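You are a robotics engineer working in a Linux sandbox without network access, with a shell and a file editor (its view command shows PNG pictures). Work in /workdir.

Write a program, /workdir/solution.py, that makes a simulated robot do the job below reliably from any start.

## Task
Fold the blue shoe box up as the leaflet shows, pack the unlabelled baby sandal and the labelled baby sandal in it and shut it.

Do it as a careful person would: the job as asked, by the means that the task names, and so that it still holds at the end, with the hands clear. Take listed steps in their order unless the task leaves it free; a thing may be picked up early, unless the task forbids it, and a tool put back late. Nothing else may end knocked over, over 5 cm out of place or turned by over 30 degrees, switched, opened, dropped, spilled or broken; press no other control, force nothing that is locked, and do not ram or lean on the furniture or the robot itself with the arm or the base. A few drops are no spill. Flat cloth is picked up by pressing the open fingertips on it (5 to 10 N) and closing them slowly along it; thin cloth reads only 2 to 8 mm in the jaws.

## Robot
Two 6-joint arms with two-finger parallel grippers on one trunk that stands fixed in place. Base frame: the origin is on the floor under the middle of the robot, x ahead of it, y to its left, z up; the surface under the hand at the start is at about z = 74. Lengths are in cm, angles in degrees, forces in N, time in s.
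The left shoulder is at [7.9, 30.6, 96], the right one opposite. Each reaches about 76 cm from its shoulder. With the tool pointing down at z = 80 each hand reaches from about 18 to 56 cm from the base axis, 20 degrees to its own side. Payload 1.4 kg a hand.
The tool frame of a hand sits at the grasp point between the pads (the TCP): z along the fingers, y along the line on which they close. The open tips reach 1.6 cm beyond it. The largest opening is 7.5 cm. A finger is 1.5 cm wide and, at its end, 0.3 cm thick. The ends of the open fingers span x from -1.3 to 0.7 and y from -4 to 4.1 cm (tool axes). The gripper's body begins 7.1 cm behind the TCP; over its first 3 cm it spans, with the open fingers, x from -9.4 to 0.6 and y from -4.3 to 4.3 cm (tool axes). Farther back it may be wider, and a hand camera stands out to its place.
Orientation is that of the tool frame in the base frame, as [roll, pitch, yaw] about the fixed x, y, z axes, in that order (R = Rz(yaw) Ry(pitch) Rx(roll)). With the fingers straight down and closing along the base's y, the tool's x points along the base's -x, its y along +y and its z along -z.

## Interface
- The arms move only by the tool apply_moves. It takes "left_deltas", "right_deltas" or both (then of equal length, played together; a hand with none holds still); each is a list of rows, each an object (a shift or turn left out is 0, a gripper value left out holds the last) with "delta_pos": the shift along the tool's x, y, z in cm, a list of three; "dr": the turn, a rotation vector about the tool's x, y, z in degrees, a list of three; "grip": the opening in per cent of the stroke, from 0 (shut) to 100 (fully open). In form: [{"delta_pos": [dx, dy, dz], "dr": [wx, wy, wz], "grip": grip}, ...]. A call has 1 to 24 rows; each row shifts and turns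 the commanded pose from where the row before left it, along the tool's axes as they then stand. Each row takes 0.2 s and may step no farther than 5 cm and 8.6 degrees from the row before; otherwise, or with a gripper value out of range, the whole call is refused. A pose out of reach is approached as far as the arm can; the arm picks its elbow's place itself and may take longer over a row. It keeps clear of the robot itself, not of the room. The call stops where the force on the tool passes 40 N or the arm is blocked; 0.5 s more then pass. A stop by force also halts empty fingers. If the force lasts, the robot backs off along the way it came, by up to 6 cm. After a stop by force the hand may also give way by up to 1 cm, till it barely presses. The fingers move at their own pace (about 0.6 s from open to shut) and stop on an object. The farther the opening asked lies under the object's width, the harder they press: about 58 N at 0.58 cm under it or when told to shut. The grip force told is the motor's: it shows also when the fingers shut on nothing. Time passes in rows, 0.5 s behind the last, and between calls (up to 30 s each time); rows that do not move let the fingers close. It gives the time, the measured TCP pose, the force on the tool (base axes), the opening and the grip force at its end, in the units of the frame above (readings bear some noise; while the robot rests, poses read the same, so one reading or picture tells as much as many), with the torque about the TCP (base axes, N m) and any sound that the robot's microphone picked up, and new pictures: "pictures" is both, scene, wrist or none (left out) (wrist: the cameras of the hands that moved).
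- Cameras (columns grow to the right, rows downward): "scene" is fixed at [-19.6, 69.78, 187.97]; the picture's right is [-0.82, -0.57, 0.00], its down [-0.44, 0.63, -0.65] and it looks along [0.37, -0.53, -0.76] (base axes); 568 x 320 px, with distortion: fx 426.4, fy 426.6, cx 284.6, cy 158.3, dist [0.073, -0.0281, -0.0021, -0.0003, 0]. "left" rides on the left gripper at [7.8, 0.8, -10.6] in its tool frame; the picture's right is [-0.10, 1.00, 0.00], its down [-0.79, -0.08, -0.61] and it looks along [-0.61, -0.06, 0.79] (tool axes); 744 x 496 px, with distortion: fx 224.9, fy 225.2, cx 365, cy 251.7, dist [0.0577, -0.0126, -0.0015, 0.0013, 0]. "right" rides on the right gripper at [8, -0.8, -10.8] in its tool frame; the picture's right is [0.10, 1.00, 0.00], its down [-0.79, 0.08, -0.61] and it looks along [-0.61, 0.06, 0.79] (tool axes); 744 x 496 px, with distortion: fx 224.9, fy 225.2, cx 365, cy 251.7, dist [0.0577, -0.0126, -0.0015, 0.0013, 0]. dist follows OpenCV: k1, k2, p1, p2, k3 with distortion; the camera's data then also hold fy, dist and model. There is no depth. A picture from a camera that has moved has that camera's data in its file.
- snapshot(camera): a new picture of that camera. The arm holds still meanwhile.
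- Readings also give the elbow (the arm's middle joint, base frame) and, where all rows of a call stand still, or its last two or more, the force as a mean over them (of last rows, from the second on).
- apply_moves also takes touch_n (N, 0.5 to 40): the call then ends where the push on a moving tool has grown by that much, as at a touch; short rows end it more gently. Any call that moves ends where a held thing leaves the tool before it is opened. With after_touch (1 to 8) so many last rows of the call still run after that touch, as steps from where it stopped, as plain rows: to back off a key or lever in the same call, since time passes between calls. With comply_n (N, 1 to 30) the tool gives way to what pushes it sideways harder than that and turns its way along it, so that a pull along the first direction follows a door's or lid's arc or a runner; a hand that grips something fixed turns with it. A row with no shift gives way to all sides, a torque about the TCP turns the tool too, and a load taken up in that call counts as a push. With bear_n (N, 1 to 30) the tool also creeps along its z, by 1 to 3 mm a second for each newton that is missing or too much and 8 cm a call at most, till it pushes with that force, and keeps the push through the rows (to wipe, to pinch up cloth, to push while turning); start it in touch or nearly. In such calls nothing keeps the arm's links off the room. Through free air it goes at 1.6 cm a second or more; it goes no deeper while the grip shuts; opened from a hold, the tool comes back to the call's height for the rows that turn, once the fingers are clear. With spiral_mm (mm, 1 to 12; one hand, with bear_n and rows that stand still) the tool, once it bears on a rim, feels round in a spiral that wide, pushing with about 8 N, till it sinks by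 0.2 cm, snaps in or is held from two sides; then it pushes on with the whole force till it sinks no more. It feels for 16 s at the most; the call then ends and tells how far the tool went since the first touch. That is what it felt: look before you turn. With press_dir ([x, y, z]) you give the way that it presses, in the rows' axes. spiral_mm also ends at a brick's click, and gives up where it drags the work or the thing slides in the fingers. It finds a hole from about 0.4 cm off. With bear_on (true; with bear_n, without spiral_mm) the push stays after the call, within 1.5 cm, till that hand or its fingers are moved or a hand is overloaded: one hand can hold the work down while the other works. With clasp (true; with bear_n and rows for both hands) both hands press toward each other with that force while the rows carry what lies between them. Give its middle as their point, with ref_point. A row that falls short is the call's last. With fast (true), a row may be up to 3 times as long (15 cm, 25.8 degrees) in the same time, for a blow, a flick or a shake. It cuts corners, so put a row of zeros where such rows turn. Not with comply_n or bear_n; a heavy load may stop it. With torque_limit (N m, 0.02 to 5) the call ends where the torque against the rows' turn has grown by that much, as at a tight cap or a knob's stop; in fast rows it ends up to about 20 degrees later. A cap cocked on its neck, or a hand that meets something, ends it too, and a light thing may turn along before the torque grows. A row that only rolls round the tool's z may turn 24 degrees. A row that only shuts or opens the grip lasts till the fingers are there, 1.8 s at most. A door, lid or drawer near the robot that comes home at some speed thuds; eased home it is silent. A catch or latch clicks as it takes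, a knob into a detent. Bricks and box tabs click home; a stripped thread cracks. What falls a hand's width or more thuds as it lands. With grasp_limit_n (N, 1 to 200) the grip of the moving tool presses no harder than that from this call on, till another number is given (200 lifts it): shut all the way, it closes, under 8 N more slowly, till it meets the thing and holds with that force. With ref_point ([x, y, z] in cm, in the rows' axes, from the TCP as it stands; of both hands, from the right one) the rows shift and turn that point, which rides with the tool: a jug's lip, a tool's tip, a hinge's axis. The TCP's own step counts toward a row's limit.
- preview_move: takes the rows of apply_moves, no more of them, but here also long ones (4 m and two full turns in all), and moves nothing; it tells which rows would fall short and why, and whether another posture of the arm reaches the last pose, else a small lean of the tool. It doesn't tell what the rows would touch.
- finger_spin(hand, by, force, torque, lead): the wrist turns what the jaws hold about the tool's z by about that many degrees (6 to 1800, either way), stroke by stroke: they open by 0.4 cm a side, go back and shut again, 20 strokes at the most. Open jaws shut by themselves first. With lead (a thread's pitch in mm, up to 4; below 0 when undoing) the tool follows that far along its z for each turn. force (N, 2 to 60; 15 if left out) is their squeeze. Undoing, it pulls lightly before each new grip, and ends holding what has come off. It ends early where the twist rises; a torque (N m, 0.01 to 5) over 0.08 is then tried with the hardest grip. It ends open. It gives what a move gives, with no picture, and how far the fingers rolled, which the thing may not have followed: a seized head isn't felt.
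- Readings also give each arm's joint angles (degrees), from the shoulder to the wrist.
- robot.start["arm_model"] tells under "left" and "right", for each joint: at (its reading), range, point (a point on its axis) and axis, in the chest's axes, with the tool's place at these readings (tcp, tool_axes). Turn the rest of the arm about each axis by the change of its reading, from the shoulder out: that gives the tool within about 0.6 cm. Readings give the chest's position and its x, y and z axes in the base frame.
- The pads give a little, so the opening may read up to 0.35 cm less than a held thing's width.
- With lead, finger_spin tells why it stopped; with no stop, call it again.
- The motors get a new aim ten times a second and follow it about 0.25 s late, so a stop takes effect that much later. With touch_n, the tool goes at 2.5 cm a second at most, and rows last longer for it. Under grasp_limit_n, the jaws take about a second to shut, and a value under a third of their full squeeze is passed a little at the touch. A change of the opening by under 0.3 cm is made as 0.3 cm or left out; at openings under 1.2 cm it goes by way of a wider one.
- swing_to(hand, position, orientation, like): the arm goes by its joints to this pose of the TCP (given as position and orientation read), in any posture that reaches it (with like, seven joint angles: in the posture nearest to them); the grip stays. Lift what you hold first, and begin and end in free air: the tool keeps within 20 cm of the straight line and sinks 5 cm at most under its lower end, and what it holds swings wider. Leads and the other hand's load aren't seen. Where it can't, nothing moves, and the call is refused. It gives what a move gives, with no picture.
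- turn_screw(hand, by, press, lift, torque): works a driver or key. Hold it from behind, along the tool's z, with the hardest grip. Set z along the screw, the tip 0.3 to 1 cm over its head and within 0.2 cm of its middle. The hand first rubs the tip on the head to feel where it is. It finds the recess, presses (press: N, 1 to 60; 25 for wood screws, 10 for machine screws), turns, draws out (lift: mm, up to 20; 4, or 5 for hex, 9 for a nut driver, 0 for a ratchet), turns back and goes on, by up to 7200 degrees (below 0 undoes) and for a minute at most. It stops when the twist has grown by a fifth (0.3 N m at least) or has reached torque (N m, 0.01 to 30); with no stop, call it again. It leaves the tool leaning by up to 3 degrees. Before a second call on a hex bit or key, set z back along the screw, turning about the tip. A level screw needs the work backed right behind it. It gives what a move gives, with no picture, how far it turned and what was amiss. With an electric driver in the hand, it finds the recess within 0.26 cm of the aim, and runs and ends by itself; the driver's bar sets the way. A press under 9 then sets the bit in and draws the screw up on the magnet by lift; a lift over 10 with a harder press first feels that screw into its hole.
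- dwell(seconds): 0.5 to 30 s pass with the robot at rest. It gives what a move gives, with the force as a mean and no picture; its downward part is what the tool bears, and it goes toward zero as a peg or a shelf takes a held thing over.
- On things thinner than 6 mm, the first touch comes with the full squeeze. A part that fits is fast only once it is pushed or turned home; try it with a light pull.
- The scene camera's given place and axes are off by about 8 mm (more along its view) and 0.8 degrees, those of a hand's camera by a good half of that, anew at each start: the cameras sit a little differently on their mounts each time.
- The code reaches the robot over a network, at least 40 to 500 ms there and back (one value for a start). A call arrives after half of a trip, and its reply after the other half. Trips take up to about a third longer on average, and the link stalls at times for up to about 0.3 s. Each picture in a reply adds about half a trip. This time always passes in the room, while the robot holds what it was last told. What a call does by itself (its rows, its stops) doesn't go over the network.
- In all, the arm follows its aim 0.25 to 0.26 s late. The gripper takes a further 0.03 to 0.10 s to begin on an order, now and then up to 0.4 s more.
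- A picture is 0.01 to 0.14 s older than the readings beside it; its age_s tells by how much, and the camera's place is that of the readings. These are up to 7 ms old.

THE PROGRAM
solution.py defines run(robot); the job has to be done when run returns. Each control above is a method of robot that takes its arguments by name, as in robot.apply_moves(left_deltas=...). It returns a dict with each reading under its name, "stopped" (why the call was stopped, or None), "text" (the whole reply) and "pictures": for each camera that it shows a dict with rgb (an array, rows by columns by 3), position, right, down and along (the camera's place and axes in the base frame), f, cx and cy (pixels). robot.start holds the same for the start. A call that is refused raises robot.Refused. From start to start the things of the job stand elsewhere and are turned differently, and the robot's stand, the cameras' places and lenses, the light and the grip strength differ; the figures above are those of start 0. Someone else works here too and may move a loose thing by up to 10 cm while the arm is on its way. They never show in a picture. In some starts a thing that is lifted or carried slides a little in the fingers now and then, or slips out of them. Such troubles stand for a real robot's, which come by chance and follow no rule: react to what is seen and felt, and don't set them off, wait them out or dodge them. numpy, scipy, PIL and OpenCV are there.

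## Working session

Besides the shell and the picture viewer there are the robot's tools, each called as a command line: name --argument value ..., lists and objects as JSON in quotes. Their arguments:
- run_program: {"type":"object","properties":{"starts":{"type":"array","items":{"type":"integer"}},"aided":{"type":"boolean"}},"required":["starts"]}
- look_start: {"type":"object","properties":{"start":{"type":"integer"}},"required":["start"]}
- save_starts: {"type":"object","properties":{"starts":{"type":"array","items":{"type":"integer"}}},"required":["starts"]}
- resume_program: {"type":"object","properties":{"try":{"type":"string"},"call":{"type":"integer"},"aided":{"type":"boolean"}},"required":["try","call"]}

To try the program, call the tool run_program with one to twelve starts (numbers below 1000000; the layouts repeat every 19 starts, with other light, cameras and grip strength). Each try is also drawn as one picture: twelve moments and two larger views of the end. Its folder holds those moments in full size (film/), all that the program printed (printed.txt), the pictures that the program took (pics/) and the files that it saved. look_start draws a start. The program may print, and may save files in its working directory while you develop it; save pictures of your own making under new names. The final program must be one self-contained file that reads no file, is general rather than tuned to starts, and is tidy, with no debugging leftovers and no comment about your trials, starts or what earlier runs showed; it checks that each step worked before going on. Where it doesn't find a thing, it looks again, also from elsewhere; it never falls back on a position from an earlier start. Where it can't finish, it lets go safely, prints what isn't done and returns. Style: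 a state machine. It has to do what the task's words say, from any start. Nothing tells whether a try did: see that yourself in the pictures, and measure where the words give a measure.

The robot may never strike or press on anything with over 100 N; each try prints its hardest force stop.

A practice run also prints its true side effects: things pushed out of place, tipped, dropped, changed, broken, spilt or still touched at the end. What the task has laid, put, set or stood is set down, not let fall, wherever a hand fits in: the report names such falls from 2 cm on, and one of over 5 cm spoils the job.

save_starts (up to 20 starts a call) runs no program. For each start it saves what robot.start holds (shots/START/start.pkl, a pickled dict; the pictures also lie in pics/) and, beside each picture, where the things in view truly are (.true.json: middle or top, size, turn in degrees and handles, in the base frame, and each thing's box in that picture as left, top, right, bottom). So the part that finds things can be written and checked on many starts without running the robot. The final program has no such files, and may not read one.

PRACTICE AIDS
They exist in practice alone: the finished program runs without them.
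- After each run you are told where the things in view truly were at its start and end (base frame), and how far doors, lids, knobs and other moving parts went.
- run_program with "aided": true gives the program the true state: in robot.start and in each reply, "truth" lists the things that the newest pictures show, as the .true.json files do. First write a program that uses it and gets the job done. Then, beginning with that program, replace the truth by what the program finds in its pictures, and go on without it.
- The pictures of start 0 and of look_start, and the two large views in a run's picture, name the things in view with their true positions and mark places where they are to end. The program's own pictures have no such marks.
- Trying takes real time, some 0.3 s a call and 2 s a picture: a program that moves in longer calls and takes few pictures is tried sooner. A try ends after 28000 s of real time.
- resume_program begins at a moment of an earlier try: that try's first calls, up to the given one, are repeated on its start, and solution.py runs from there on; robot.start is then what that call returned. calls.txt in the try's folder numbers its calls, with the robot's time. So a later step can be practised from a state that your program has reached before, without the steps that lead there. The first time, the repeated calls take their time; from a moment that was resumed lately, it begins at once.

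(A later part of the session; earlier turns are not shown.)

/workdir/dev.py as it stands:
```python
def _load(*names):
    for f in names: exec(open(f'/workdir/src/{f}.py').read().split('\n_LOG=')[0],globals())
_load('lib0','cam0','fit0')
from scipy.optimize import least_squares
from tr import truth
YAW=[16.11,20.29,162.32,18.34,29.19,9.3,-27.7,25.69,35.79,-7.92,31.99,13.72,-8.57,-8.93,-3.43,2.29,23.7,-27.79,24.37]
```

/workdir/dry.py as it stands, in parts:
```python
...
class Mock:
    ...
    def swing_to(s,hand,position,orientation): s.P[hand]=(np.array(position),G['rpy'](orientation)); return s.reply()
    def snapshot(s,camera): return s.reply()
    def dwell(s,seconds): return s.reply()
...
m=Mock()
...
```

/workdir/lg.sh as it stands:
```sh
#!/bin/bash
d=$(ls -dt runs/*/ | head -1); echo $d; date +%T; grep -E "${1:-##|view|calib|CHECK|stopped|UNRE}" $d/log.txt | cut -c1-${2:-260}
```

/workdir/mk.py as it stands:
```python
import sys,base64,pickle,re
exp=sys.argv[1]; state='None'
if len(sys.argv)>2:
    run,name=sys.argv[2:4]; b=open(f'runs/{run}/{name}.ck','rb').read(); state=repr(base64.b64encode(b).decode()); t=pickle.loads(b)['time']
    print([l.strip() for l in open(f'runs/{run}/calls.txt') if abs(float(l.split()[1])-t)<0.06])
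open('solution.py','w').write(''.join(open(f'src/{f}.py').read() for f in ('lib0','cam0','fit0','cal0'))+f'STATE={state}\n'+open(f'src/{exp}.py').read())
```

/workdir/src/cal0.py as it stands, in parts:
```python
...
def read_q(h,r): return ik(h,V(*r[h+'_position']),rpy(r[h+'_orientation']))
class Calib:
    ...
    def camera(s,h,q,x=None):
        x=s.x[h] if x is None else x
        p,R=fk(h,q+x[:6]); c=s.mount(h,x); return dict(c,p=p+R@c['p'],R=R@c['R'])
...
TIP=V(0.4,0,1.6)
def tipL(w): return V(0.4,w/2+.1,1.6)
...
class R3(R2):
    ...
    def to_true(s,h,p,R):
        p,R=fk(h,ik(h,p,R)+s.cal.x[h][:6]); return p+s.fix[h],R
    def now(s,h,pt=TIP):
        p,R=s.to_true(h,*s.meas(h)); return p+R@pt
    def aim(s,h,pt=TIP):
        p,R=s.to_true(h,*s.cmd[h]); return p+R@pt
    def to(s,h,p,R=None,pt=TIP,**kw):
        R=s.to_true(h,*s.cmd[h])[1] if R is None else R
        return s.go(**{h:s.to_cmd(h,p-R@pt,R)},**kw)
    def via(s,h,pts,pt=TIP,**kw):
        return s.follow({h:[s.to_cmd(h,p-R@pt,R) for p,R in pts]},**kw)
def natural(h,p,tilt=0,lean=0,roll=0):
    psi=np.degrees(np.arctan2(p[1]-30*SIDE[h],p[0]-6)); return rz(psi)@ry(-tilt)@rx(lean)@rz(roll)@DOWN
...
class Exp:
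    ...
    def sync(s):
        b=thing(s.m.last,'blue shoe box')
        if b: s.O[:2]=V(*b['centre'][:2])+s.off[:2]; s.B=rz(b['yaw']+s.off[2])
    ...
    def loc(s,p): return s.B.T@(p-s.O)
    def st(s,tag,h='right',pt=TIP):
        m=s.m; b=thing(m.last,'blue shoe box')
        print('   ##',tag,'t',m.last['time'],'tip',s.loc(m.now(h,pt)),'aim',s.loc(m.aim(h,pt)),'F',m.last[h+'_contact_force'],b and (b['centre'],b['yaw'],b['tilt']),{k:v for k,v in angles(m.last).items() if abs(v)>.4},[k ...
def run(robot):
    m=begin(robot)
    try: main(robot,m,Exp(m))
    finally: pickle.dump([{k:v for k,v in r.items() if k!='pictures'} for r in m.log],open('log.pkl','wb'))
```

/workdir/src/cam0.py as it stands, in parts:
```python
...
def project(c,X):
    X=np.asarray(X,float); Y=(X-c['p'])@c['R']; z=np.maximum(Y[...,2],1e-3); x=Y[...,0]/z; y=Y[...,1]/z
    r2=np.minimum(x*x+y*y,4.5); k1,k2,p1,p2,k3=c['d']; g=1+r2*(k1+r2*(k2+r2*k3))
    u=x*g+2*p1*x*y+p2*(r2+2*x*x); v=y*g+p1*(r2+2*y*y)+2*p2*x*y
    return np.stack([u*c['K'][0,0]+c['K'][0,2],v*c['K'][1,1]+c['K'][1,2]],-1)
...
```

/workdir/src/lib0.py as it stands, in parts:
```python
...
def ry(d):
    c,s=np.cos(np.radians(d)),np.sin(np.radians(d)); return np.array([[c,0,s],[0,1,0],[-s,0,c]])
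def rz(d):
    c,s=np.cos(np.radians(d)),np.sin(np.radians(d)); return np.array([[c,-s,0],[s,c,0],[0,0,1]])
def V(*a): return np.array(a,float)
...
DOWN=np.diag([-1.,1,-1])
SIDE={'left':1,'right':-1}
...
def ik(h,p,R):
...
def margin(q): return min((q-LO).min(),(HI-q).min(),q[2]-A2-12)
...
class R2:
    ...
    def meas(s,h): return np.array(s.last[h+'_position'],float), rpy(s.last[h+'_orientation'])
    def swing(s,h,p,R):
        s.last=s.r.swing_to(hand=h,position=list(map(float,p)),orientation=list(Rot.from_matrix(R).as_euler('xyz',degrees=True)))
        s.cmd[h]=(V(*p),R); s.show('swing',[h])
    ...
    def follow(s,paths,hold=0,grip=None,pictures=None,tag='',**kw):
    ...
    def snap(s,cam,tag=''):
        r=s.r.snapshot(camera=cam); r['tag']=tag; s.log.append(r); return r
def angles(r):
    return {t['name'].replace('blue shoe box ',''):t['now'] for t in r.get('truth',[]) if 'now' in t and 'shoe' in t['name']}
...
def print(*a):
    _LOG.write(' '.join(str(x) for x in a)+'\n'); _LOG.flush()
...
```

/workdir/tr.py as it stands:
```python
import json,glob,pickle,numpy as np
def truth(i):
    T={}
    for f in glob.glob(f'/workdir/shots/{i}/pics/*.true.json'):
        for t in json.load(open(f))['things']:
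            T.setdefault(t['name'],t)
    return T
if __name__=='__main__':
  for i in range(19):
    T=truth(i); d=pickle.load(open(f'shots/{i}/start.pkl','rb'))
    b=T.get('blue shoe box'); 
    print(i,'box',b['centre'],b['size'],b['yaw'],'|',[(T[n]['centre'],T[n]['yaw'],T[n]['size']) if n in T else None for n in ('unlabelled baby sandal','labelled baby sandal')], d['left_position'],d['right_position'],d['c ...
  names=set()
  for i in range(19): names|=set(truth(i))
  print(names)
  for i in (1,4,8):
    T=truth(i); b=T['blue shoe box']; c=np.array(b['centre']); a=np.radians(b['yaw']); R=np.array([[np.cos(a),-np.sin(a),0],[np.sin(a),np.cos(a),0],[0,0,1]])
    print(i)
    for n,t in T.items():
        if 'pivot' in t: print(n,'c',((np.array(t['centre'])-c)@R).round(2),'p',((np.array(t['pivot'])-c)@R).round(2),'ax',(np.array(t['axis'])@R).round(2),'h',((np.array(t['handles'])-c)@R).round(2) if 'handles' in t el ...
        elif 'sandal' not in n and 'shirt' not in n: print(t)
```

```bash
cd /workdir; python3 - <<'EOF'
s=open('src/cal0.py').read()
i=s.index("        print('   ##',tag,'t'"); j=s.index('def run(robot)')
s=s[:i]+"""        f=lambda v:'('+' '.join(f'{x:.1f}' for x in v)+')'
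        ab=lambda k:''.join(w[0] for w in k.split()).upper()
        print('##',tag,m.last['time'],'tip',f(s.loc(m.now(h,pt))),'lag',f(s.B.T@(m.aim(h,pt)-m.now(h,pt))),b and f(b['centre']+[b['yaw'],b['tilt']]),' '.join(f'{ab(k)}={v:.0f}' for k,v in sorted(angles(m.last).items()) if abs(v)>1.4),*[str(m.last[k])[-90:] for k in m.last if 'reach' in k],m.last['stopped'] or '',*[l for l in m.last.get('text','').split('\\n') if 'sound' in l or 'click' in l])
"""+s[j:]
open('src/cal0.py','w').write(s)
EOF
cat > src/e3.py <<'EOF'
def main(robot,m,e):
    W=e.W; st=e.st
    m.to('left',m.now('left')+V(0,0,3)); p=W(-1,6,3); m.to('left',p,natural('left',p,25,0,30),grip=100);m.to('left',W(-1,6,-3),hold=2); st('press','left'); e.sync()
    y=-5
    def arc(a,r): return W(8.6+r*np.cos(np.radians(a)),y,r*np.sin(np.radians(a)))
    for name,R,pt,g in (('front-5',e.B@ry(-5)@DOWN,TIP,0),('front-10',e.B@ry(-10)@DOWN,TIP,0),('pad-3',e.B@ry(-3)@rz(-90)@DOWN,tipL(0),0)):
        m.to('right',W(16.8,y,4),R,pt=pt,joint=True,grip=g)
        m.to('right',W(16.8,y,-.8),pt=pt,hold=1,step=1.5); st(name+' down',pt=pt)
        m.to('right',W(12.5,y,-.5),pt=pt,hold=1,step=.7); st('in',pt=pt)
        m.via('right',[(arc(a,r),R) for a,r in ((10,3.9),(25,3.9),(40,4),(55,4.2),(55,4.2))],pt=pt,pictures='both'); st('arc',pt=pt)
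        if angles(m.last).get('right side',0)>20: break
    else: return
    def back(lst):
        for a in lst:
            m.to('right',arc(a,5),pt=pt,hold=2,step=.6); st(f'to {a}',pt=pt)
    back((65,45,25,10,50,70,90,70,50,30,70,100,115))
    m.snap('right'); m.snap('left')
    back((90,70,50))
    m.last=robot.dwell(seconds=20); st('wait');m.snap('right')
    back((90,115))
    m.last=robot.dwell(seconds=20); st('wait')
    back((90,70,50))
    m.last=robot.dwell(seconds=20); st('wait');m.snap('right')
EOF
python3 mk.py e3 014_start15 drag
```

```text
['32 71.2 s apply_moves']
```

resume_program --try "014_start15" --call 32 --aided true

```text
start 15: the program ran to its end; ended at 102 s after 15 calls; force stops 0; side effects: bx box is still touched; picture: runs/015_start15/film.png
truly, at the start (base frame, cm): blue shoe box middle [36.0, -11.9, 74.1], turned 2.0 degrees; unlabelled baby sandal middle [31.0, 37.4, 76.6], turned -78.0 degrees; blue shoe box inside top [36.0, -11.7, 74.2], turned 2.0 degrees; labelled baby sandal middle [30.4, -47.1, 76.6], turned 114.0 degrees; folded child t-shirt middle [35.1, 60.8, 79.1], turned -90.0 degrees; blue shoe box lid flap middle [34.5, 23.9, 74.1], turned to 0.0 degrees (shut 90.0, open 0.0); folded child t-shirt middle [35.3, 61.5, 77.1], turned -89.0 degrees; folded child t-shirt middle [34.1, 60.9, 75.0], turned -91.0 degrees; tape dispenser middle [-7.0, -73.0, 99.6], turned -160.0 degrees; blue shoe box lid middle [35.0, 12.5, 74.1], turned to -0.0 degrees (shut 90.0, open 0.0); blue shoe box left lid wing middle [24.1, 12.4, 74.1], turned to -0.0 degrees (shut 90.0, open 0.0); blue shoe box inner wall middle [36.8, -31.4, 74.1], turned to -0.0 degrees (shut 90.0, open 0.0); blue shoe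 box left front ear middle [24.5, -24.1, 74.1], turned to -0.0 degrees (shut 90.0, open 0.0); blue shoe box wall top middle [36.6, -27.9, 74.1], turned to -0.0 degrees (shut 90.0, open 0.0); blue shoe box right lid wing middle [45.8, 13.3, 74.1], turned to 0.0 degrees (shut 90.0, open 0.0); blue shoe box front wall middle [36.5, -24.3, 74.1], turned to -0.0 degrees (shut 90.0, open 0.0)
truly, at the end (base frame, cm): blue shoe box middle [33.7, -13.9, 74.1], turned -1.0 degrees; unlabelled baby sandal middle [31.0, 37.4, 76.6], turned -78.0 degrees; blue shoe box inside top [33.7, -13.7, 74.2], turned -1.0 degrees; labelled baby sandal middle [30.4, -47.1, 76.6], turned 114.0 degrees; blue shoe box right front ear middle [45.5, -25.7, 74.1], turned to -0.0 degrees (shut 90.0, open 0.0); blue shoe box back wall middle [33.8, -1.5, 74.1], turned to 0.1 degrees (shut 90.0, open 0.0); blue shoe box right side middle [45.6, -14.0, 74.1], turned to 0.1 degrees (shut 90.0, open 0.0); blue shoe box right back ear middle [45.7, -2.3, 74.2], turned to 0.8 degrees (shut 90.0, open 0.0); blue shoe box front wall middle [33.6, -26.3, 74.1], turned to 0.1 degrees (shut 90.0, open 0.0); blue shoe box wall top middle [33.5, -29.9, 74.1], turned to 0.0 degrees (shut 90.0, open 0.0); blue shoe box left back ear middle [21.8, -2.0, 74.1], turned to 0.3 degrees (shut 90.0, open 0.0); blue shoe box left side middle [21.7, -13.8, 74.1], turned to 0.1 degrees (shut 90.0, open 0.0); blue shoe box inner wall middle [33.5, -33.4, 74.2], turned to -0.0 degrees (shut 90.0, open 0.0); blue shoe box lid middle [33.9, 10.5, 74.1], turned to -0.1 degrees (shut 90.0, open 0.0); blue shoe box right lid wing middle [44.7, 10.8, 74.1], turned to 0.0 degrees (shut 90.0, open 0.0); blue shoe box left front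 ear middle [21.6, -25.5, 74.1], turned to -0.0 degrees (shut 90.0, open 0.0)
truly, parts that move: blue shoe box lid flap turns from 90 (shut) to 0 (open) degrees: 0 at the start, 0 to 0 on the way, 0 at the end; blue shoe box lid turns from 90 (shut) to 0 (open) degrees: -0 at the start, -0.1 to 0.1 on the way, -0.1 at the end; blue shoe box left lid wing turns from 90 (shut) to 0 (open) degrees: -0 at the start, -0 to 0.2 on the way, 0.2 at the end; blue shoe box inner wall turns from 90 (shut) to 0 (open) degrees: -0 at the start, -0 to -0 on the way, -0 at the end; blue shoe box left front ear turns from 90 (shut) to 0 (open) degrees: -0 at the start, -0 to -0 on the way, -0 at the end; blue shoe box wall top turns from 90 (shut) to 0 (open) degrees: -0 at the start, -0 to -0 on the way, 0 at the end; blue shoe box right lid wing turns from 90 (shut) to 0 (open) degrees: 0 at the start, 0 to 0 on the way, 0 at the end; blue shoe box front wall turns from 90 (shut) to 0 (open) degrees: -0 at the start, -0 to 0.1 on the way, 0.1 at the end
```

```bash
cd /workdir; ./lg.sh '##|stopped|UNRE|CHECK' 220 
```

```text
runs/015_start15/
21:38:43
## press 76.1 tip (1.7 5.2 0.9) lag (-2.7 0.8 -3.9) (34.2 -13.1 74.1 4.0 0.0)  
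## front-5 down 81.2 tip (16.9 -5.0 -0.0) lag (-0.1 -0.0 -0.8) (34.3 -13.2 74.1 4.0 0.0)  
## in 83.6 tip (15.8 -4.9 -0.1) lag (-3.3 -0.1 -0.4) (34.3 -13.2 74.1 4.0 0.0)  
## arc 85.3 tip (15.0 -5.3 3.6) lag (-4.0 0.3 -0.2) (33.9 -13.4 75.6 1.0 9.0) BW=9 LBE=9 RBE=8 RS=14 
## front-10 down 88.8 tip (16.9 -5.1 -0.1) lag (-0.1 0.1 -0.7) (33.9 -13.6 74.1 1.0 0.0)  
## in 91.2 tip (15.3 -5.1 -0.0) lag (-2.8 0.1 -0.5) (33.9 -13.6 74.1 1.0 0.0)  
## arc 92.9 tip (11.6 -5.6 3.3) lag (-0.6 0.6 0.1) (33.6 -13.8 74.1 0.0 0.0)  
## pad-3 down 97.3 tip (12.2 -2.3 2.3) lag (4.6 -2.7 -3.1) (33.6 -13.9 74.1 0.0 0.0)  
## in 99.7 tip (10.3 -4.8 0.7) lag (2.2 -0.2 -1.2) (33.7 -13.9 74.1 -1.0 0.0)  
## arc 101.4 tip (9.2 -8.1 2.8) lag (1.8 3.1 0.7) (33.7 -13.9 74.1 -1.0 0.0)  
```

```bash
cd /workdir; cat > src/e4.py <<'EOF'
def main(robot,m,e):
    def rows(h,P):
        Q=[m.cmd[h]]+P
        return [{'delta_pos':list(a[1].T@(b[0]-a[0])),'dr':list(np.degrees(Rot.from_matrix(a[1].T@b[1]).as_rotvec()))} for a,b in zip(Q,Q[1:])]
    out=[]
    m.swing('right',V(22,-52,98),DOWN); m.swing('left',V(40,10,92),DOWN)
    k=0
    for tilt in (0,20,35):
        for z in (75,86):
            for r in (30,36,42,48,54,60):
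                P=[]
                for psi in np.arange(-30,-78,-2.):
                    R=rz(psi)@ry(-tilt)@DOWN; P.append((V(6,30,z)+rz(psi)@V(r,0,0)-R@TIP,R))
                if margin(ik('left',*P[0]))<0: continue
                a=robot.preview_move(left_deltas=rows('left',P)); out.append(('body',tilt,z,r,P,a['text']))
                print('@@',tilt,z,r,ik('left',*P[0]).round(0),a['text'][:200 if k>1 else 900].replace('\n',' | ')); k+=1
    pickle.dump(out,open('body.pkl','wb'))
    shots=[]
    pr=V(36,-16,88); Rr=rz(75)@ry(-25)@DOWN
    m.to('right',pr,Rr,joint=True,grip=100)
    for g in (0,100):
        for tilt,lean,roll in ((0,0,0),(0,0,-45),(0,0,-90),(0,0,45),(0,0,90),(35,0,-20),(0,35,-20),(0,-35,50)):
            p=V(36,8,88); m.to('left',p,natural('left',p,tilt,lean,roll),joint=True,grip=g,hold=3,step=4.5,astep=8); r=m.snap('right')
            shots.append((r['pictures']['right']['rgb'],m.cal.camera('right',read_q('right',m.last)),m.to_true('left',*m.meas('left')),g))
    pickle.dump(shots,open('shots.pkl','wb'))
EOF
python3 mk.py e4 008_start15 survey; python3 - <<'EOF'
s=open('dry.py').read()
s=s.replace("    def snapshot(","    def preview_move(s,**k): return {'text':''}\n    def snapshot(")
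open('dry.py','w').write(s)
EOF
python3 dry.py 15
```

```text
['12 38.5 s apply_moves']
dry ok 36 calls 64 s
```

resume_program --try "008_start15" --call 12 --aided true

```text
start 15: the program ran to its end; ended at 111 s after 64 calls; force stops 0; side effects: none; picture: runs/016_start15/film.png
truly, at the start (base frame, cm): blue shoe box middle [36.0, -11.9, 74.1], turned 2.0 degrees; unlabelled baby sandal middle [31.0, 37.4, 76.6], turned -78.0 degrees; blue shoe box inside top [36.0, -11.7, 74.2], turned 2.0 degrees; labelled baby sandal middle [30.4, -47.1, 76.6], turned 114.0 degrees; folded child t-shirt middle [35.1, 60.8, 79.1], turned -90.0 degrees; blue shoe box lid flap middle [34.5, 23.9, 74.1], turned to 0.0 degrees (shut 90.0, open 0.0); folded child t-shirt middle [35.3, 61.5, 77.1], turned -89.0 degrees; folded child t-shirt middle [34.1, 60.9, 75.0], turned -91.0 degrees; tape dispenser middle [-7.0, -73.0, 99.6], turned -160.0 degrees; blue shoe box lid middle [35.0, 12.5, 74.1], turned to -0.0 degrees (shut 90.0, open 0.0); blue shoe box left lid wing middle [24.1, 12.4, 74.1], turned to -0.0 degrees (shut 90.0, open 0.0); blue shoe box inner wall middle [36.8, -31.4, 74.1], turned to -0.0 degrees (shut 90.0, open 0.0); blue shoe box left front ear middle [24.5, -24.1, 74.1], turned to -0.0 degrees (shut 90.0, open 0.0); blue shoe box wall top middle [36.6, -27.9, 74.1], turned to -0.0 degrees (shut 90.0, open 0.0); blue shoe box right lid wing middle [45.8, 13.3, 74.1], turned to 0.0 degrees (shut 90.0, open 0.0); blue shoe box front wall middle [36.5, -24.3, 74.1], turned to -0.0 degrees (shut 90.0, open 0.0)
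truly, at the end (base frame, cm): blue shoe box middle [36.0, -11.9, 74.1], turned 2.0 degrees; unlabelled baby sandal middle [31.0, 37.4, 76.6], turned -78.0 degrees; blue shoe box inside top [36.0, -11.7, 74.2], turned 2.0 degrees; labelled baby sandal middle [30.4, -47.1, 76.6], turned 114.0 degrees; blue shoe box lid middle [35.0, 12.5, 74.1], turned to -0.0 degrees (shut 90.0, open 0.0); blue shoe box back wall middle [35.5, 0.5, 74.1], turned to -0.0 degrees (shut 90.0, open 0.0); blue shoe box right lid wing middle [45.8, 13.3, 74.1], turned to 0.0 degrees (shut 90.0, open 0.0); blue shoe box front wall middle [36.5, -24.3, 74.1], turned to -0.0 degrees (shut 90.0, open 0.0); blue shoe box wall top middle [36.6, -27.9, 74.1], turned to -0.0 degrees (shut 90.0, open 0.0); blue shoe box right back ear middle [47.4, 0.3, 74.1], turned to 0.0 degrees (shut 90.0, open 0.0); blue shoe box left side middle [24.0, -12.3, 74.1], turned to -0.0 degrees (shut 90.0, open 0.0); blue shoe box left front ear middle [24.5, -24.1, 74.1], turned to -0.0 degrees (shut 90.0, open 0.0); blue shoe box left lid wing middle [24.1, 12.4, 74.1], turned to -0.0 degrees (shut 90.0, open 0.0); blue shoe box right side middle [47.9, -11.4, 74.1], turned to -0.0 degrees (shut 90.0, open 0.0); blue shoe box right front ear middle [48.4, -23.1, 74.1], turned to -0.0 degrees (shut 90.0, open 0.0); blue shoe box inner wall middle [36.8, -31.4, 74.1], turned to -0.0 degrees (shut 90.0, open 0.0)
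truly, parts that move: blue shoe box lid flap turns from 90 (shut) to 0 (open) degrees: 0 at the start, 0 to 0 on the way, 0 at the end; blue shoe box lid turns from 90 (shut) to 0 (open) degrees: -0 at the start, -0 to -0 on the way, -0 at the end; blue shoe box left lid wing turns from 90 (shut) to 0 (open) degrees: -0 at the start, -0 to -0 on the way, -0 at the end; blue shoe box inner wall turns from 90 (shut) to 0 (open) degrees: -0 at the start, -0 to -0 on the way, -0 at the end; blue shoe box left front ear turns from 90 (shut) to 0 (open) degrees: -0 at the start, -0 to -0 on the way, -0 at the end; blue shoe box wall top turns from 90 (shut) to 0 (open) degrees: -0 at the start, -0 to -0 on the way, -0 at the end; blue shoe box right lid wing turns from 90 (shut) to 0 (open) degrees: 0 at the start, 0 to 0 on the way, 0 at the end; blue shoe box front wall turns from 90 (shut) to 0 (open) degrees: -0 at the start, -0 to -0 on the way, -0 at the end
```

```bash
cd /workdir; ./lg.sh '@@|stopped|UNRE|reach' 700; python3 mont.py - 4 0.5 170,100,570,496 right::
```

```text
runs/016_start15/
21:47:33
@@ 0 75 30 [-30.  33. 114.  33.  -0.  -0.] left hand would fall short: row 16, 17, 18, 19, 20, 21, 22, 23, 24 (row 16: the arm would meet the robot's body; short by 1.0 cm and 2.0 degrees; no clear posture reaches the last pose from here)
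@@ 0 75 36 [-30.  44.  95.  41.  -0.  -0.] left hand would fall short: row 18, 19, 20, 21, 22, 23, 24 (row 18: the arm would meet the robot's body; short by 0.4 cm and 1.0 degrees; no clear posture reaches the last pose from here)
@@ 0 75 42 [-30.  56.  72.  52.  -0.  -0.] left hand would fall short: row 20, 21, 22, 23, 24 (row 20: the arm would meet the robot's body; short by 0.6 cm and 1.0 degrees; no clear posture reaches the last pose from here)
@@ 0 75 48 [-30.  76.  31.  72.  -0.  -0.] left hand would fall short: row 22, 23, 24 (row 22: the arm would meet the robot's body; short by 1.7 cm and 2.0 degrees; no clear posture reaches the last pose from here)
@@ 0 86 30 [-30.  21. 104.  55.  -0.  -0.] every row is in reach
@@ 0 86 36 [-30.  33.  86.  61.  -0.  -0.] every row is in reach
@@ 0 86 42 [-30.  48.  60.  72.  -0.  -0.] every row is in reach
@@ 20 75 30 [-30.  19. 138.   3.  -0.  -0.] left hand would fall short: row 11, 12, 13, 14, 15, 16, 17, 18, 19, 20, 21, 22, 23, 24 (row 11: the arm would meet the robot's body; short by 0.4 cm and 1.0 degrees; no clear posture reaches the last 
@@ 20 75 36 [-30.  28. 122.   9.   0.  -0.] left hand would fall short: row 17, 18, 19, 20, 21, 22, 23, 24 (row 17: the arm would meet the robot's body; short by 0.5 cm and 1.0 degrees; no clear posture reaches the last pose from here)
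@@ 20 75 42 [-30.  38. 105.  17.   0.  -0.] left hand would fall short: row 20, 21, 22, 23, 24 (row 20: the arm would meet the robot's body; short by 1.6 cm and 2.0 degrees; no clear posture reaches the last pose from here)
@@ 20 75 48 [-30.  49.  85.  26.   0.  -0.] left hand would fall short: row 21, 22, 23, 24 (row 21: the arm would meet the robot's body; short by 1.1 cm and 1.0 degrees; no clear posture reaches the last pose from here)
@@ 20 75 54 [-30.  63.  57.  40.   0.  -0.] left hand would fall short: row 22, 23, 24 (row 22: the arm would meet the robot's body; short by 0.7 cm and 1.0 degrees; no clear posture reaches the last pose from here)
@@ 20 86 30 [-30.   2. 127.  31.  -0.  -0.] left hand would fall short: row 24 (row 24: the arm would meet the robot's body; short by 0.4 cm and 1.0 degrees; no clear posture reaches the last pose from here; it does with the tool turned by [8.0
@@ 20 86 36 [-30.  14. 112.  33.   0.  -0.] left hand would fall short: row 24 (row 24: the arm would meet the robot's body; short by 0.5 cm and 1.0 degrees; no clear posture reaches the last pose from here; it does with the tool turned by [-3.
@@ 20 86 42 [-30.  27.  95.  38.   0.  -0.] left hand would fall short: row 24 (row 24: the arm would meet the robot's body; short by 0.6 cm and 1.0 degrees; no clear posture reaches the last pose from here; it does with the tool turned by [-3.
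@@ 20 86 48 [-30.  40.  74.  46.   0.  -0.] left hand would fall short: row 23, 24 (row 23: the arm would meet the robot's body; short by 0.8 cm and 1.0 degrees; no clear posture reaches the last pose from here; it does with the tool turned by 
@@ 20 86 54 [-30.  59.  40.  61.   0.  -0.] left hand would fall short: row 24 (row 24: the arm would meet the robot's body; short by 1.2 cm and 1.0 degrees; no clear posture reaches the last pose from here; it does with the tool turned by [-3.
@@ 35 75 30 [-30.  14. 154. -24.   0.  -0.] left hand would fall short: row 8, 9, 10, 11, 12, 13, 14, 15, 16, 17, 18, 19, 20, 21, 22, 23, 24 (row 8: the arm would meet the robot's body; short by 1.0 cm and 2.0 degrees; no clear posture reaches 
@@ 35 75 36 [-30.  23. 140. -18.  -0.  -0.] left hand would fall short: row 16, 17, 18, 19, 20, 21, 22, 23, 24 (row 16: the arm would meet the robot's body; short by 1.0 cm and 2.0 degrees; no clear posture reaches the last pose from here)
@@ 35 75 42 [-30.  31. 124. -11.  -0.  -0.] left hand would fall short: row 19, 20, 21, 22, 23, 24 (row 19: the arm would meet the robot's body; short by 1.1 cm and 2.0 degrees; no clear posture reaches the last pose from here)
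@@ 35 75 48 [-30.  40. 107.  -3.   0.  -0.] left hand would fall short: row 21, 22, 23, 24 (row 21: the arm would meet the robot's body; short by 1.6 cm and 2.0 degrees; no clear posture reaches the last pose from here)
@@ 35 75 54 [-30.  50.  87.   7.   0.  -0.] left hand would fall short: row 22, 23, 24 (row 22: the arm would meet the robot's body; short by 1.2 cm and 1.0 degrees; no clear posture reaches the last pose from here)
@@ 35 75 60 [-30.  64.  61.  20.   0.  -0.] left hand would fall short: row 23, 24 (row 23: the arm would meet the robot's body; short by 1.2 cm and 1.0 degrees; no clear posture reaches the last pose from here)
@@ 35 86 30 [-30. -11. 143.  12.   0.  -0.] left hand would fall short: row 18, 19, 20, 21, 22, 23, 24 (row 18: the arm would meet the robot's body; short by 0.9 cm and 2.0 degrees; no clear posture reaches the last pose from here; it does with
@@ 35 86 36 [-30.   3. 131.  11.  -0.  -0.] left hand would fall short: row 20, 21, 22, 23, 24 (row 20: the arm would meet the robot's body; short by 0.8 cm and 1.0 degrees; no clear posture reaches the last pose from here; it does with the too
@@ 35 86 42 [-30.  15. 116.  14.  -0.  -0.] left hand would fall short: row 22, 23, 24 (row 22: the arm would meet the robot's body; short by 1.2 cm and 2.0 degrees; no clear posture reaches the last pose from here; it does with the tool turned
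@@ 35 86 48 [-30.  27. 100.  18.   0.  -0.] every row is in reach
@@ 35 86 54 [-30.  40.  79.  26.   0.  -0.] left hand would fall short: row 24 (row 24: the arm would meet the robot's body; short by 1.3 cm and 1.0 degrees; no clear posture reaches the last pose from here; it does with the tool turned by [-3.
@@ 35 86 60 [-30.  57.  49.  39.   0.  -0.] every row is in reach
 left t 76.8 cmd [35.82  5.7  89.71] err [ 0.05  0.29 -0.28] [-7.89  0.67  0.03] F [-0.6, 2.3, 0.5] w 0.0 q [-51.  36.  82.  63.  28.  -4.]  ['left hand out of reach, approached as far as the arm can']
```

```bash
cd /workdir; python3 mont.py - 4 0.6 - right::; python3 -c "
import cv2; a=cv2.imread('v/a.png'); print(a.shape)"
```

```text
(1192, 1784, 3)
```

View /workdir/v/a.png

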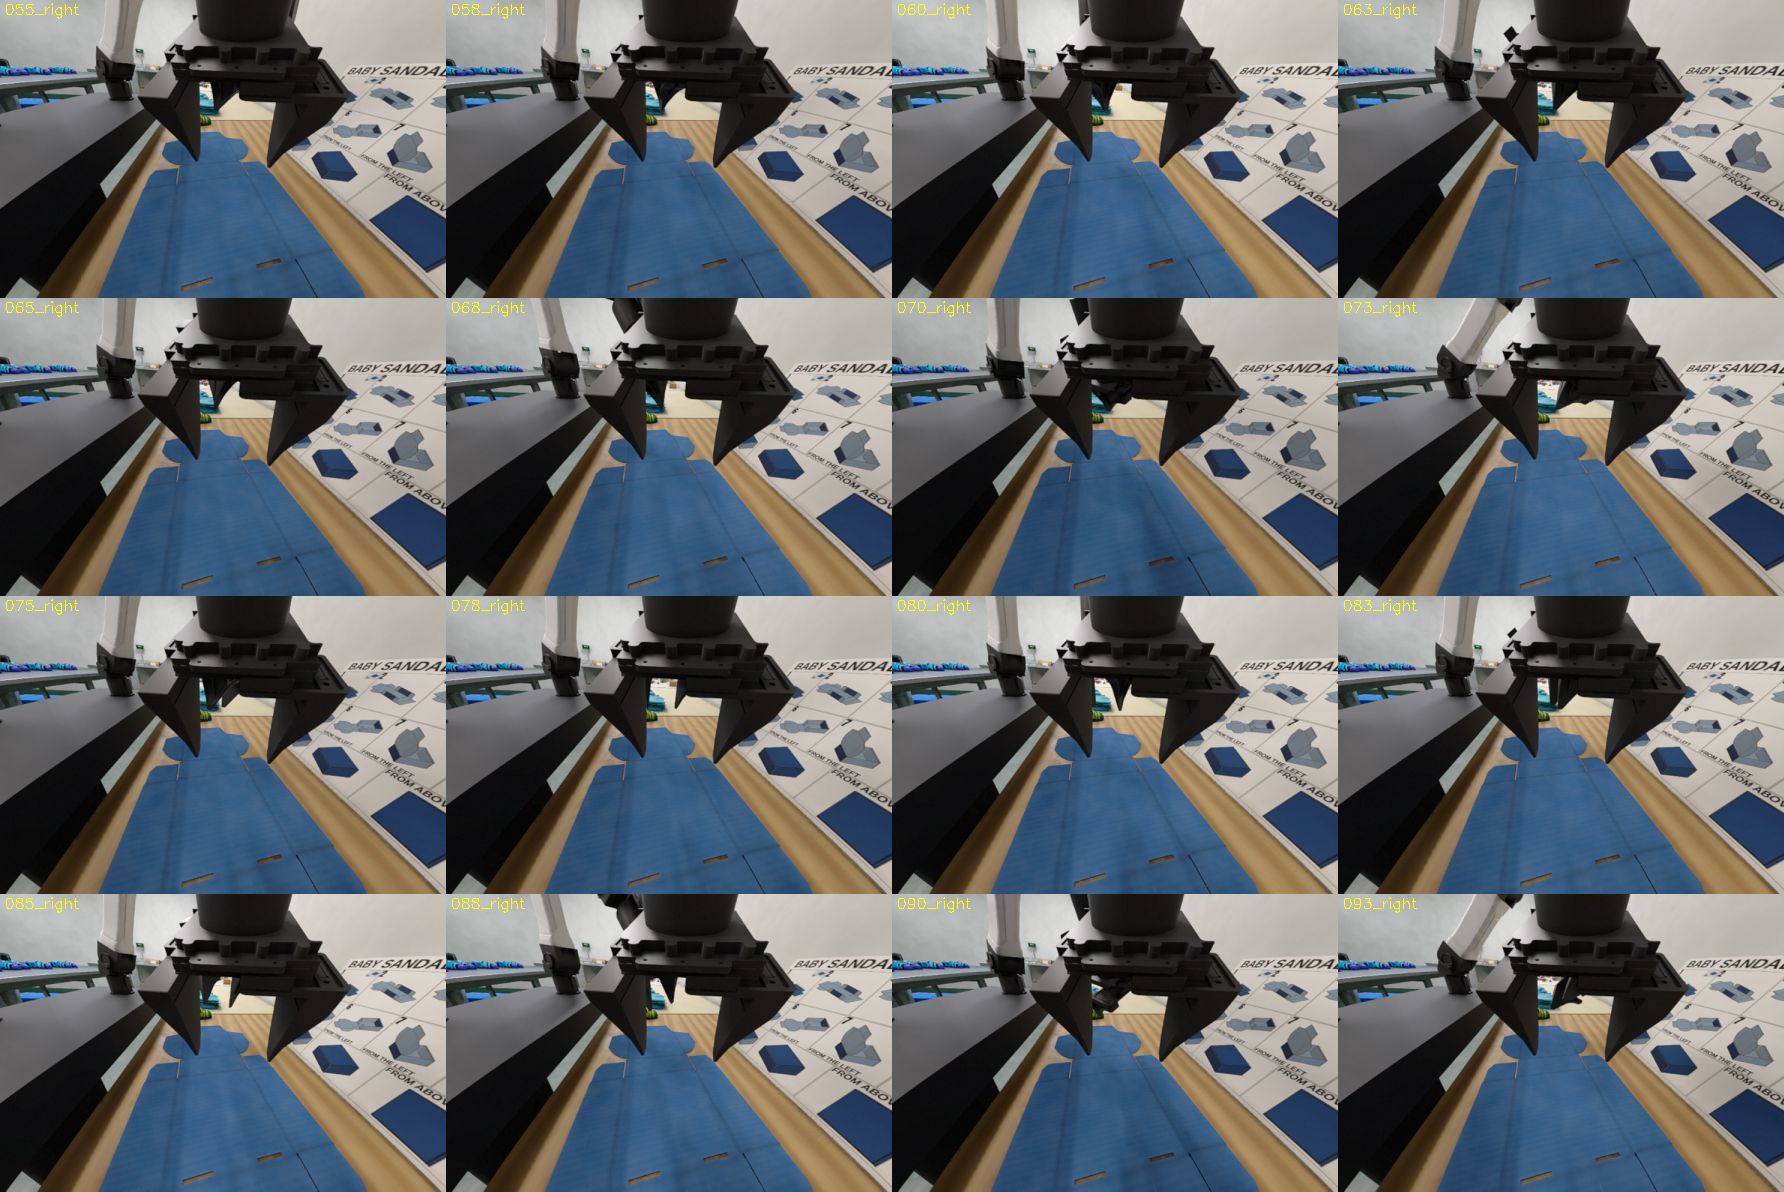

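```bash
cd /workdir; cat > src/e4.py <<'EOF'
def main(robot,m,e):
    def rows(h,P):
        Q=[m.cmd[h]]+P
        return [{'delta_pos':list(a[1].T@(b[0]-a[0])),'dr':list(np.degrees(Rot.from_matrix(a[1].T@b[1]).as_rotvec()))} for a,b in zip(Q,Q[1:])]
    shots=[]
    m.to('right',V(37,-17,88),rz(-5)@ry(-30)@DOWN,joint=True,grip=0)
    for g in (0,100):
        for tilt,lean,roll in ((0,0,0),(0,0,-45),(0,0,-90),(0,0,45),(0,0,95),(30,0,10),(0,25,10),(0,-30,95)):
            p=V(38,1,84); m.to('left',p,natural('left',p,tilt,lean,roll),joint=True,grip=g,hold=3,step=4.5,astep=8); r=m.snap('right')
            shots.append((r['pictures']['right']['rgb'],m.cal.camera('right',read_q('right',m.last)),m.to_true('left',*m.meas('left')),g))
    pickle.dump(shots,open('shots.pkl','wb'))
    out=[]; rng=np.random.default_rng(0)
    for k in range(8):
        m.swing('right',V(36,-35,90),DOWN)
        p=V(38,0,80); R=natural('left',p,(0,25)[k%2],0,(0,-50,50,100)[k//2]); m.swing('left',p,R)
        g=(0,100)[(k+k//2)%2]; m.follow({h:[m.cmd[h]] for h in SIDE},grip=g,hold=4)
        for j in range(14):
            while 1:
                a=rng.uniform(-150,-30); d=rz(a)@V(1,0,0); z=V(0,0,rng.uniform(-4,6))
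                Rr=natural('right',p,rng.uniform(-5,35),rng.uniform(-25,25),rng.uniform(-100,100))
                P=[(p+z+d*r,Rr) for r in np.arange(25,1.5,-1)]
                if min(margin(ik('right',*x)) for x in P)>2 and min((x[0]+x[1]@V(8,0,-11))[0] for x in P)>19: break
            t=robot.preview_move(right_deltas=rows('right',P))['text']; out.append((m.cmd['left'],g,P,t))
            if k==0 and j<3: print('@@',t[:300])
    pickle.dump(out,open('hands.pkl','wb'))
EOF
python3 mk.py e4 008_start15 survey; python3 dry.py 15
```

```text
['12 38.5 s apply_moves']
dry ok 58 calls 86 s
```

resume_program --try "008_start15" --call 12 --aided true

```text
start 15: the program ran to its end; ended at 166 s after 169 calls; force stops 0; side effects: none; picture: runs/017_start15/film.png
truly, at the start (base frame, cm): blue shoe box middle [36.0, -11.9, 74.1], turned 2.0 degrees; unlabelled baby sandal middle [31.0, 37.4, 76.6], turned -78.0 degrees; blue shoe box inside top [36.0, -11.7, 74.2], turned 2.0 degrees; labelled baby sandal middle [30.4, -47.1, 76.6], turned 114.0 degrees; folded child t-shirt middle [35.1, 60.8, 79.1], turned -90.0 degrees; blue shoe box lid flap middle [34.5, 23.9, 74.1], turned to 0.0 degrees (shut 90.0, open 0.0); folded child t-shirt middle [35.3, 61.5, 77.1], turned -89.0 degrees; folded child t-shirt middle [34.1, 60.9, 75.0], turned -91.0 degrees; tape dispenser middle [-7.0, -73.0, 99.6], turned -160.0 degrees; blue shoe box lid middle [35.0, 12.5, 74.1], turned to -0.0 degrees (shut 90.0, open 0.0); blue shoe box left lid wing middle [24.1, 12.4, 74.1], turned to -0.0 degrees (shut 90.0, open 0.0); blue shoe box inner wall middle [36.8, -31.4, 74.1], turned to -0.0 degrees (shut 90.0, open 0.0); blue shoe box left front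 ear middle [24.5, -24.1, 74.1], turned to -0.0 degrees (shut 90.0, open 0.0); blue shoe box wall top middle [36.6, -27.9, 74.1], turned to -0.0 degrees (shut 90.0, open 0.0); blue shoe box right lid wing middle [45.8, 13.3, 74.1], turned to 0.0 degrees (shut 90.0, open 0.0); blue shoe box front wall middle [36.5, -24.3, 74.1], turned to -0.0 degrees (shut 90.0, open 0.0)
truly, at the end (base frame, cm): blue shoe box middle [36.0, -11.9, 74.1], turned 2.0 degrees; unlabelled baby sandal middle [31.0, 37.4, 76.6], turned -78.0 degrees; blue shoe box inside top [36.0, -11.7, 74.2], turned 2.0 degrees; labelled baby sandal middle [30.4, -47.1, 76.6], turned 114.0 degrees; blue shoe box back wall middle [35.5, 0.5, 74.1], turned to -0.0 degrees (shut 90.0, open 0.0); blue shoe box right back ear middle [47.4, 0.3, 74.1], turned to 0.0 degrees (shut 90.0, open 0.0); blue shoe box lid middle [35.0, 12.5, 74.1], turned to -0.0 degrees (shut 90.0, open 0.0); blue shoe box right lid wing middle [45.8, 13.3, 74.1], turned to 0.0 degrees (shut 90.0, open 0.0); blue shoe box left back ear middle [23.6, -0.6, 74.1], turned to 0.0 degrees (shut 90.0, open 0.0); blue shoe box inner wall middle [36.8, -31.4, 74.1], turned to -0.0 degrees (shut 90.0, open 0.0); blue shoe box right side middle [47.9, -11.4, 74.1], turned to -0.0 degrees (shut 90.0, open 0.0); blue shoe box wall top middle [36.6, -27.9, 74.1], turned to -0.0 degrees (shut 90.0, open 0.0); blue shoe box left lid wing middle [24.1, 12.4, 74.1], turned to -0.0 degrees (shut 90.0, open 0.0); blue shoe box front wall middle [36.5, -24.3, 74.1], turned to -0.0 degrees (shut 90.0, open 0.0); blue shoe box left side middle [24.0, -12.3, 74.1], turned to -0.0 degrees (shut 90.0, open 0.0); blue shoe box left front ear middle [24.5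, -24.1, 74.1], turned to -0.0 degrees (shut 90.0, open 0.0)
truly, parts that move: blue shoe box lid flap turns from 90 (shut) to 0 (open) degrees: 0 at the start, 0 to 0 on the way, 0 at the end; blue shoe box lid turns from 90 (shut) to 0 (open) degrees: -0 at the start, -0 to -0 on the way, -0 at the end; blue shoe box left lid wing turns from 90 (shut) to 0 (open) degrees: -0 at the start, -0 to -0 on the way, -0 at the end; blue shoe box inner wall turns from 90 (shut) to 0 (open) degrees: -0 at the start, -0 to -0 on the way, -0 at the end; blue shoe box left front ear turns from 90 (shut) to 0 (open) degrees: -0 at the start, -0 to -0 on the way, -0 at the end; blue shoe box wall top turns from 90 (shut) to 0 (open) degrees: -0 at the start, -0 to -0 on the way, -0 at the end; blue shoe box right lid wing turns from 90 (shut) to 0 (open) degrees: 0 at the start, 0 to 0 on the way, 0 at the end; blue shoe box front wall turns from 90 (shut) to 0 (open) degrees: -0 at the start, -0 to -0 on the way, -0 at the end
```

```bash
cd /workdir; ./lg.sh '@@|stopped|UNRE|reach' 400; python3 mont.py - 4 1.15 0,0,340,330 right::
```

```text
runs/017_start15/
21:52:07
 left t 65.5 cmd [37.98 -1.07 86.16] err [ 0.63 -0.24 -0.26] [-13.82  -0.49  -1.06] F [-4.8, 7.5, -0.4] w 0.0 q [-48.  43.  73.  53.  16.  15.]  ['left hand out of reach, approached as far as the arm can']
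@@ right hand would fall short: row 1, 2, 3, 4, 5, 6, 7, 8, 9, 10, 11, 12, 13, 14, 15, 16, 17, 18, 19, 20, 21, 22, 23, 24 (row 1: the arm would meet the other arm; short by 3.5 cm and 21.0 degrees; no clear posture reaches the last pose from here)
@@ right hand would fall short: row 6, 7, 8, 9, 10, 11, 12, 13, 14, 15, 16, 17, 18, 19, 20, 21, 22, 23, 24 (row 6: the arm would meet the other arm; short by 0.7 cm and 0.0 degrees; no clear posture reaches the last pose from here; it does with the tool turned by [10.0, -11.0, -1.0] degrees about the b
@@ right hand would fall short: row 2, 3, 4, 5, 6, 7, 8, 9, 10, 11, 12, 13, 14, 15, 16, 17, 18, 19, 20, 21, 22, 23, 24 (row 2: the arm would meet the other arm; short by 0.7 cm and 0.0 degrees; no clear posture reaches the last pose from here; it does with the tool turned by [-3.0, -30.0, -3.0] degrees
```

View /workdir/v/a.png

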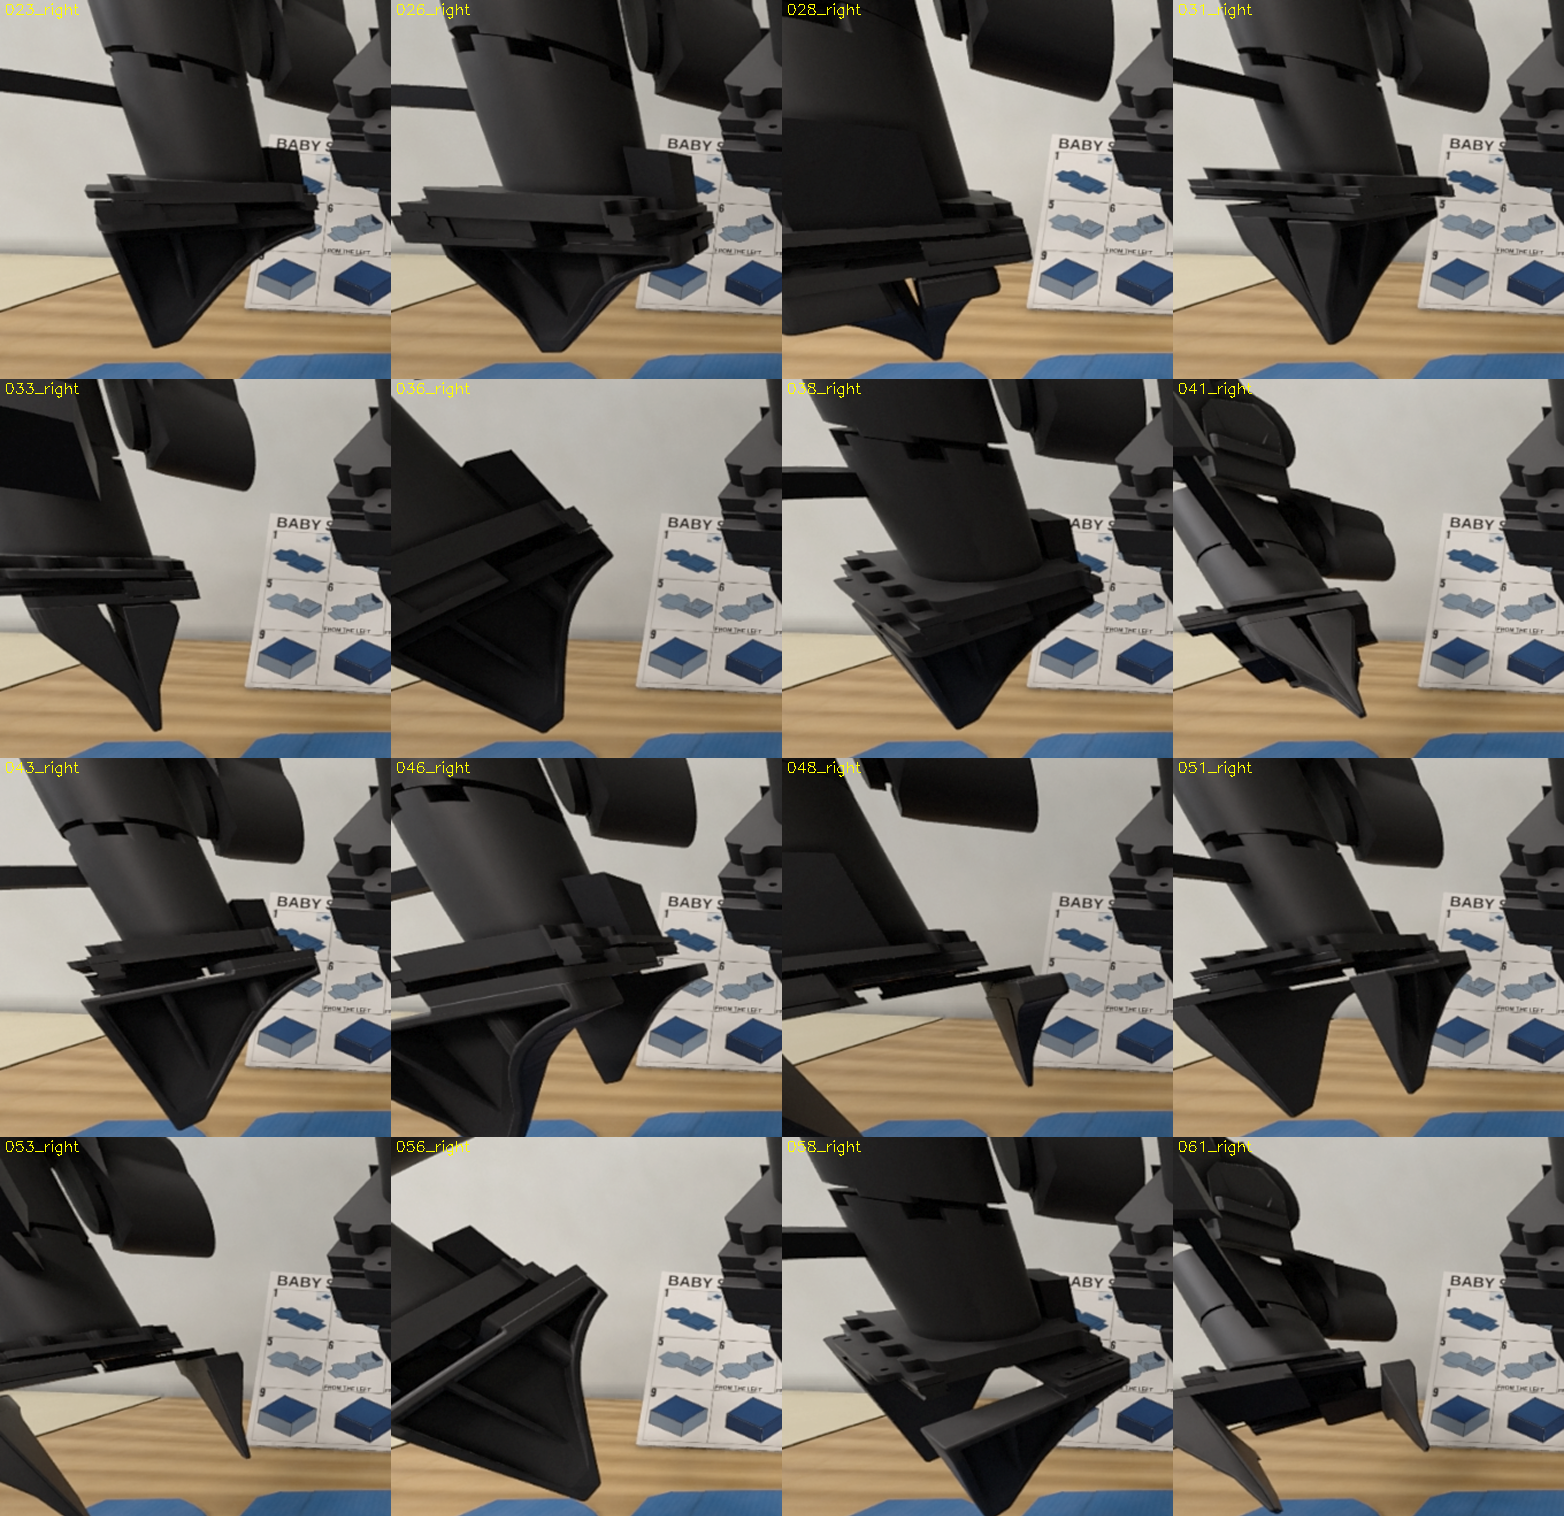

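```bash
cd /workdir; cat > t4.py <<'EOF'
from dev import *
S=pickle.load(open('runs/017_start15/shots.pkl','rb'))
xs=np.arange(-12,4,.1); ys=np.arange(-8,8.01,.1); zs=np.arange(-12,2.5,.1)
ims=[]
for g in (0,100):
    G=np.stack(np.meshgrid(xs,ys,zs,indexing='ij'),-1).astype(np.float32); ok=np.ones(G.shape[:3],bool)
    for rgb,c,(p,R),gg in S:
        if gg!=g: continue
        dark=(rgb.max(2)<88).astype(np.uint8); dark=cv2.dilate(dark,np.ones((2,2)))
        for i in range(len(xs)):
            uv=project(c,G[i]@R.T+p); u=np.round(uv[...,0]).astype(int); v=np.round(uv[...,1]).astype(int)
            ins=(u>=0)&(u<744)&(v>=0)&(v<496); ok[i]&=~ins|(dark[np.clip(v,0,495),np.clip(u,0,743)]>0)
    print('grip',g)
    for z in (1.7,1.5,1.3,1,.5,0,-1,-2,-3,-4,-5,-6,-7,-8,-9,-11):
        s=ok[:,:,np.argmin(abs(zs-z))]
        if s.any(): print(z,'x',xs[s.any(1)][[0,-1]],'y',ys[s.any(0)][[0,-1]])
    row=[]
    for a in (ok.any(1),ok.any(0)):
        im=cv2.resize((~a.T*255).astype(np.uint8),None,fx=4,fy=4,interpolation=0); im[::40]=128; im[:,::40]=128; row.append(im)
    ims.append(np.hstack(row))
cv2.imwrite('v/a.png',np.vstack(ims))
EOF
python3 t4.py
```

```text
grip 0
-1 x [-2. -0.] y [-0.9 -0. ]
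-2 x [-4.3 -0. ] y [-1.5  7.4]
-3 x [-5.6 -0. ] y [-2.7  8. ]
-4 x [-8.6  3.9] y [-3.   7.9]
-5 x [-9.8  3.9] y [-4.   7.2]
-6 x [-10.5   3.9] y [-4.9  6.7]
-7 x [-10.6   3.9] y [-5.2  7.8]
-8 x [-10.2   3.9] y [-5.1  6.9]
-9 x [-10.8   3.9] y [-3.9  8. ]
-11 x [-9.6  3.9] y [-3.7  8. ]
grip 100
0 x [-1.9 -0.7] y [-8.  -4.9]
-1 x [-3.8 -0.4] y [-5.3  8. ]
-2 x [-4.9 -0. ] y [-5.9  8. ]
-3 x [-6.2 -0. ] y [-6.5  7.3]
-4 x [-7.7  0.3] y [-7.1  8. ]
-5 x [-11.3   3.9] y [-7.5  8. ]
-6 x [-9.7  3.9] y [-7.6  8. ]
-7 x [-11.9   3.9] y [-5.7  8. ]
-8 x [-12.    3.9] y [-4.9  8. ]
-9 x [-11.1   3.9] y [-3.9  5.9]
-11 x [-7.9  3.9] y [-7.1  4.1]
```

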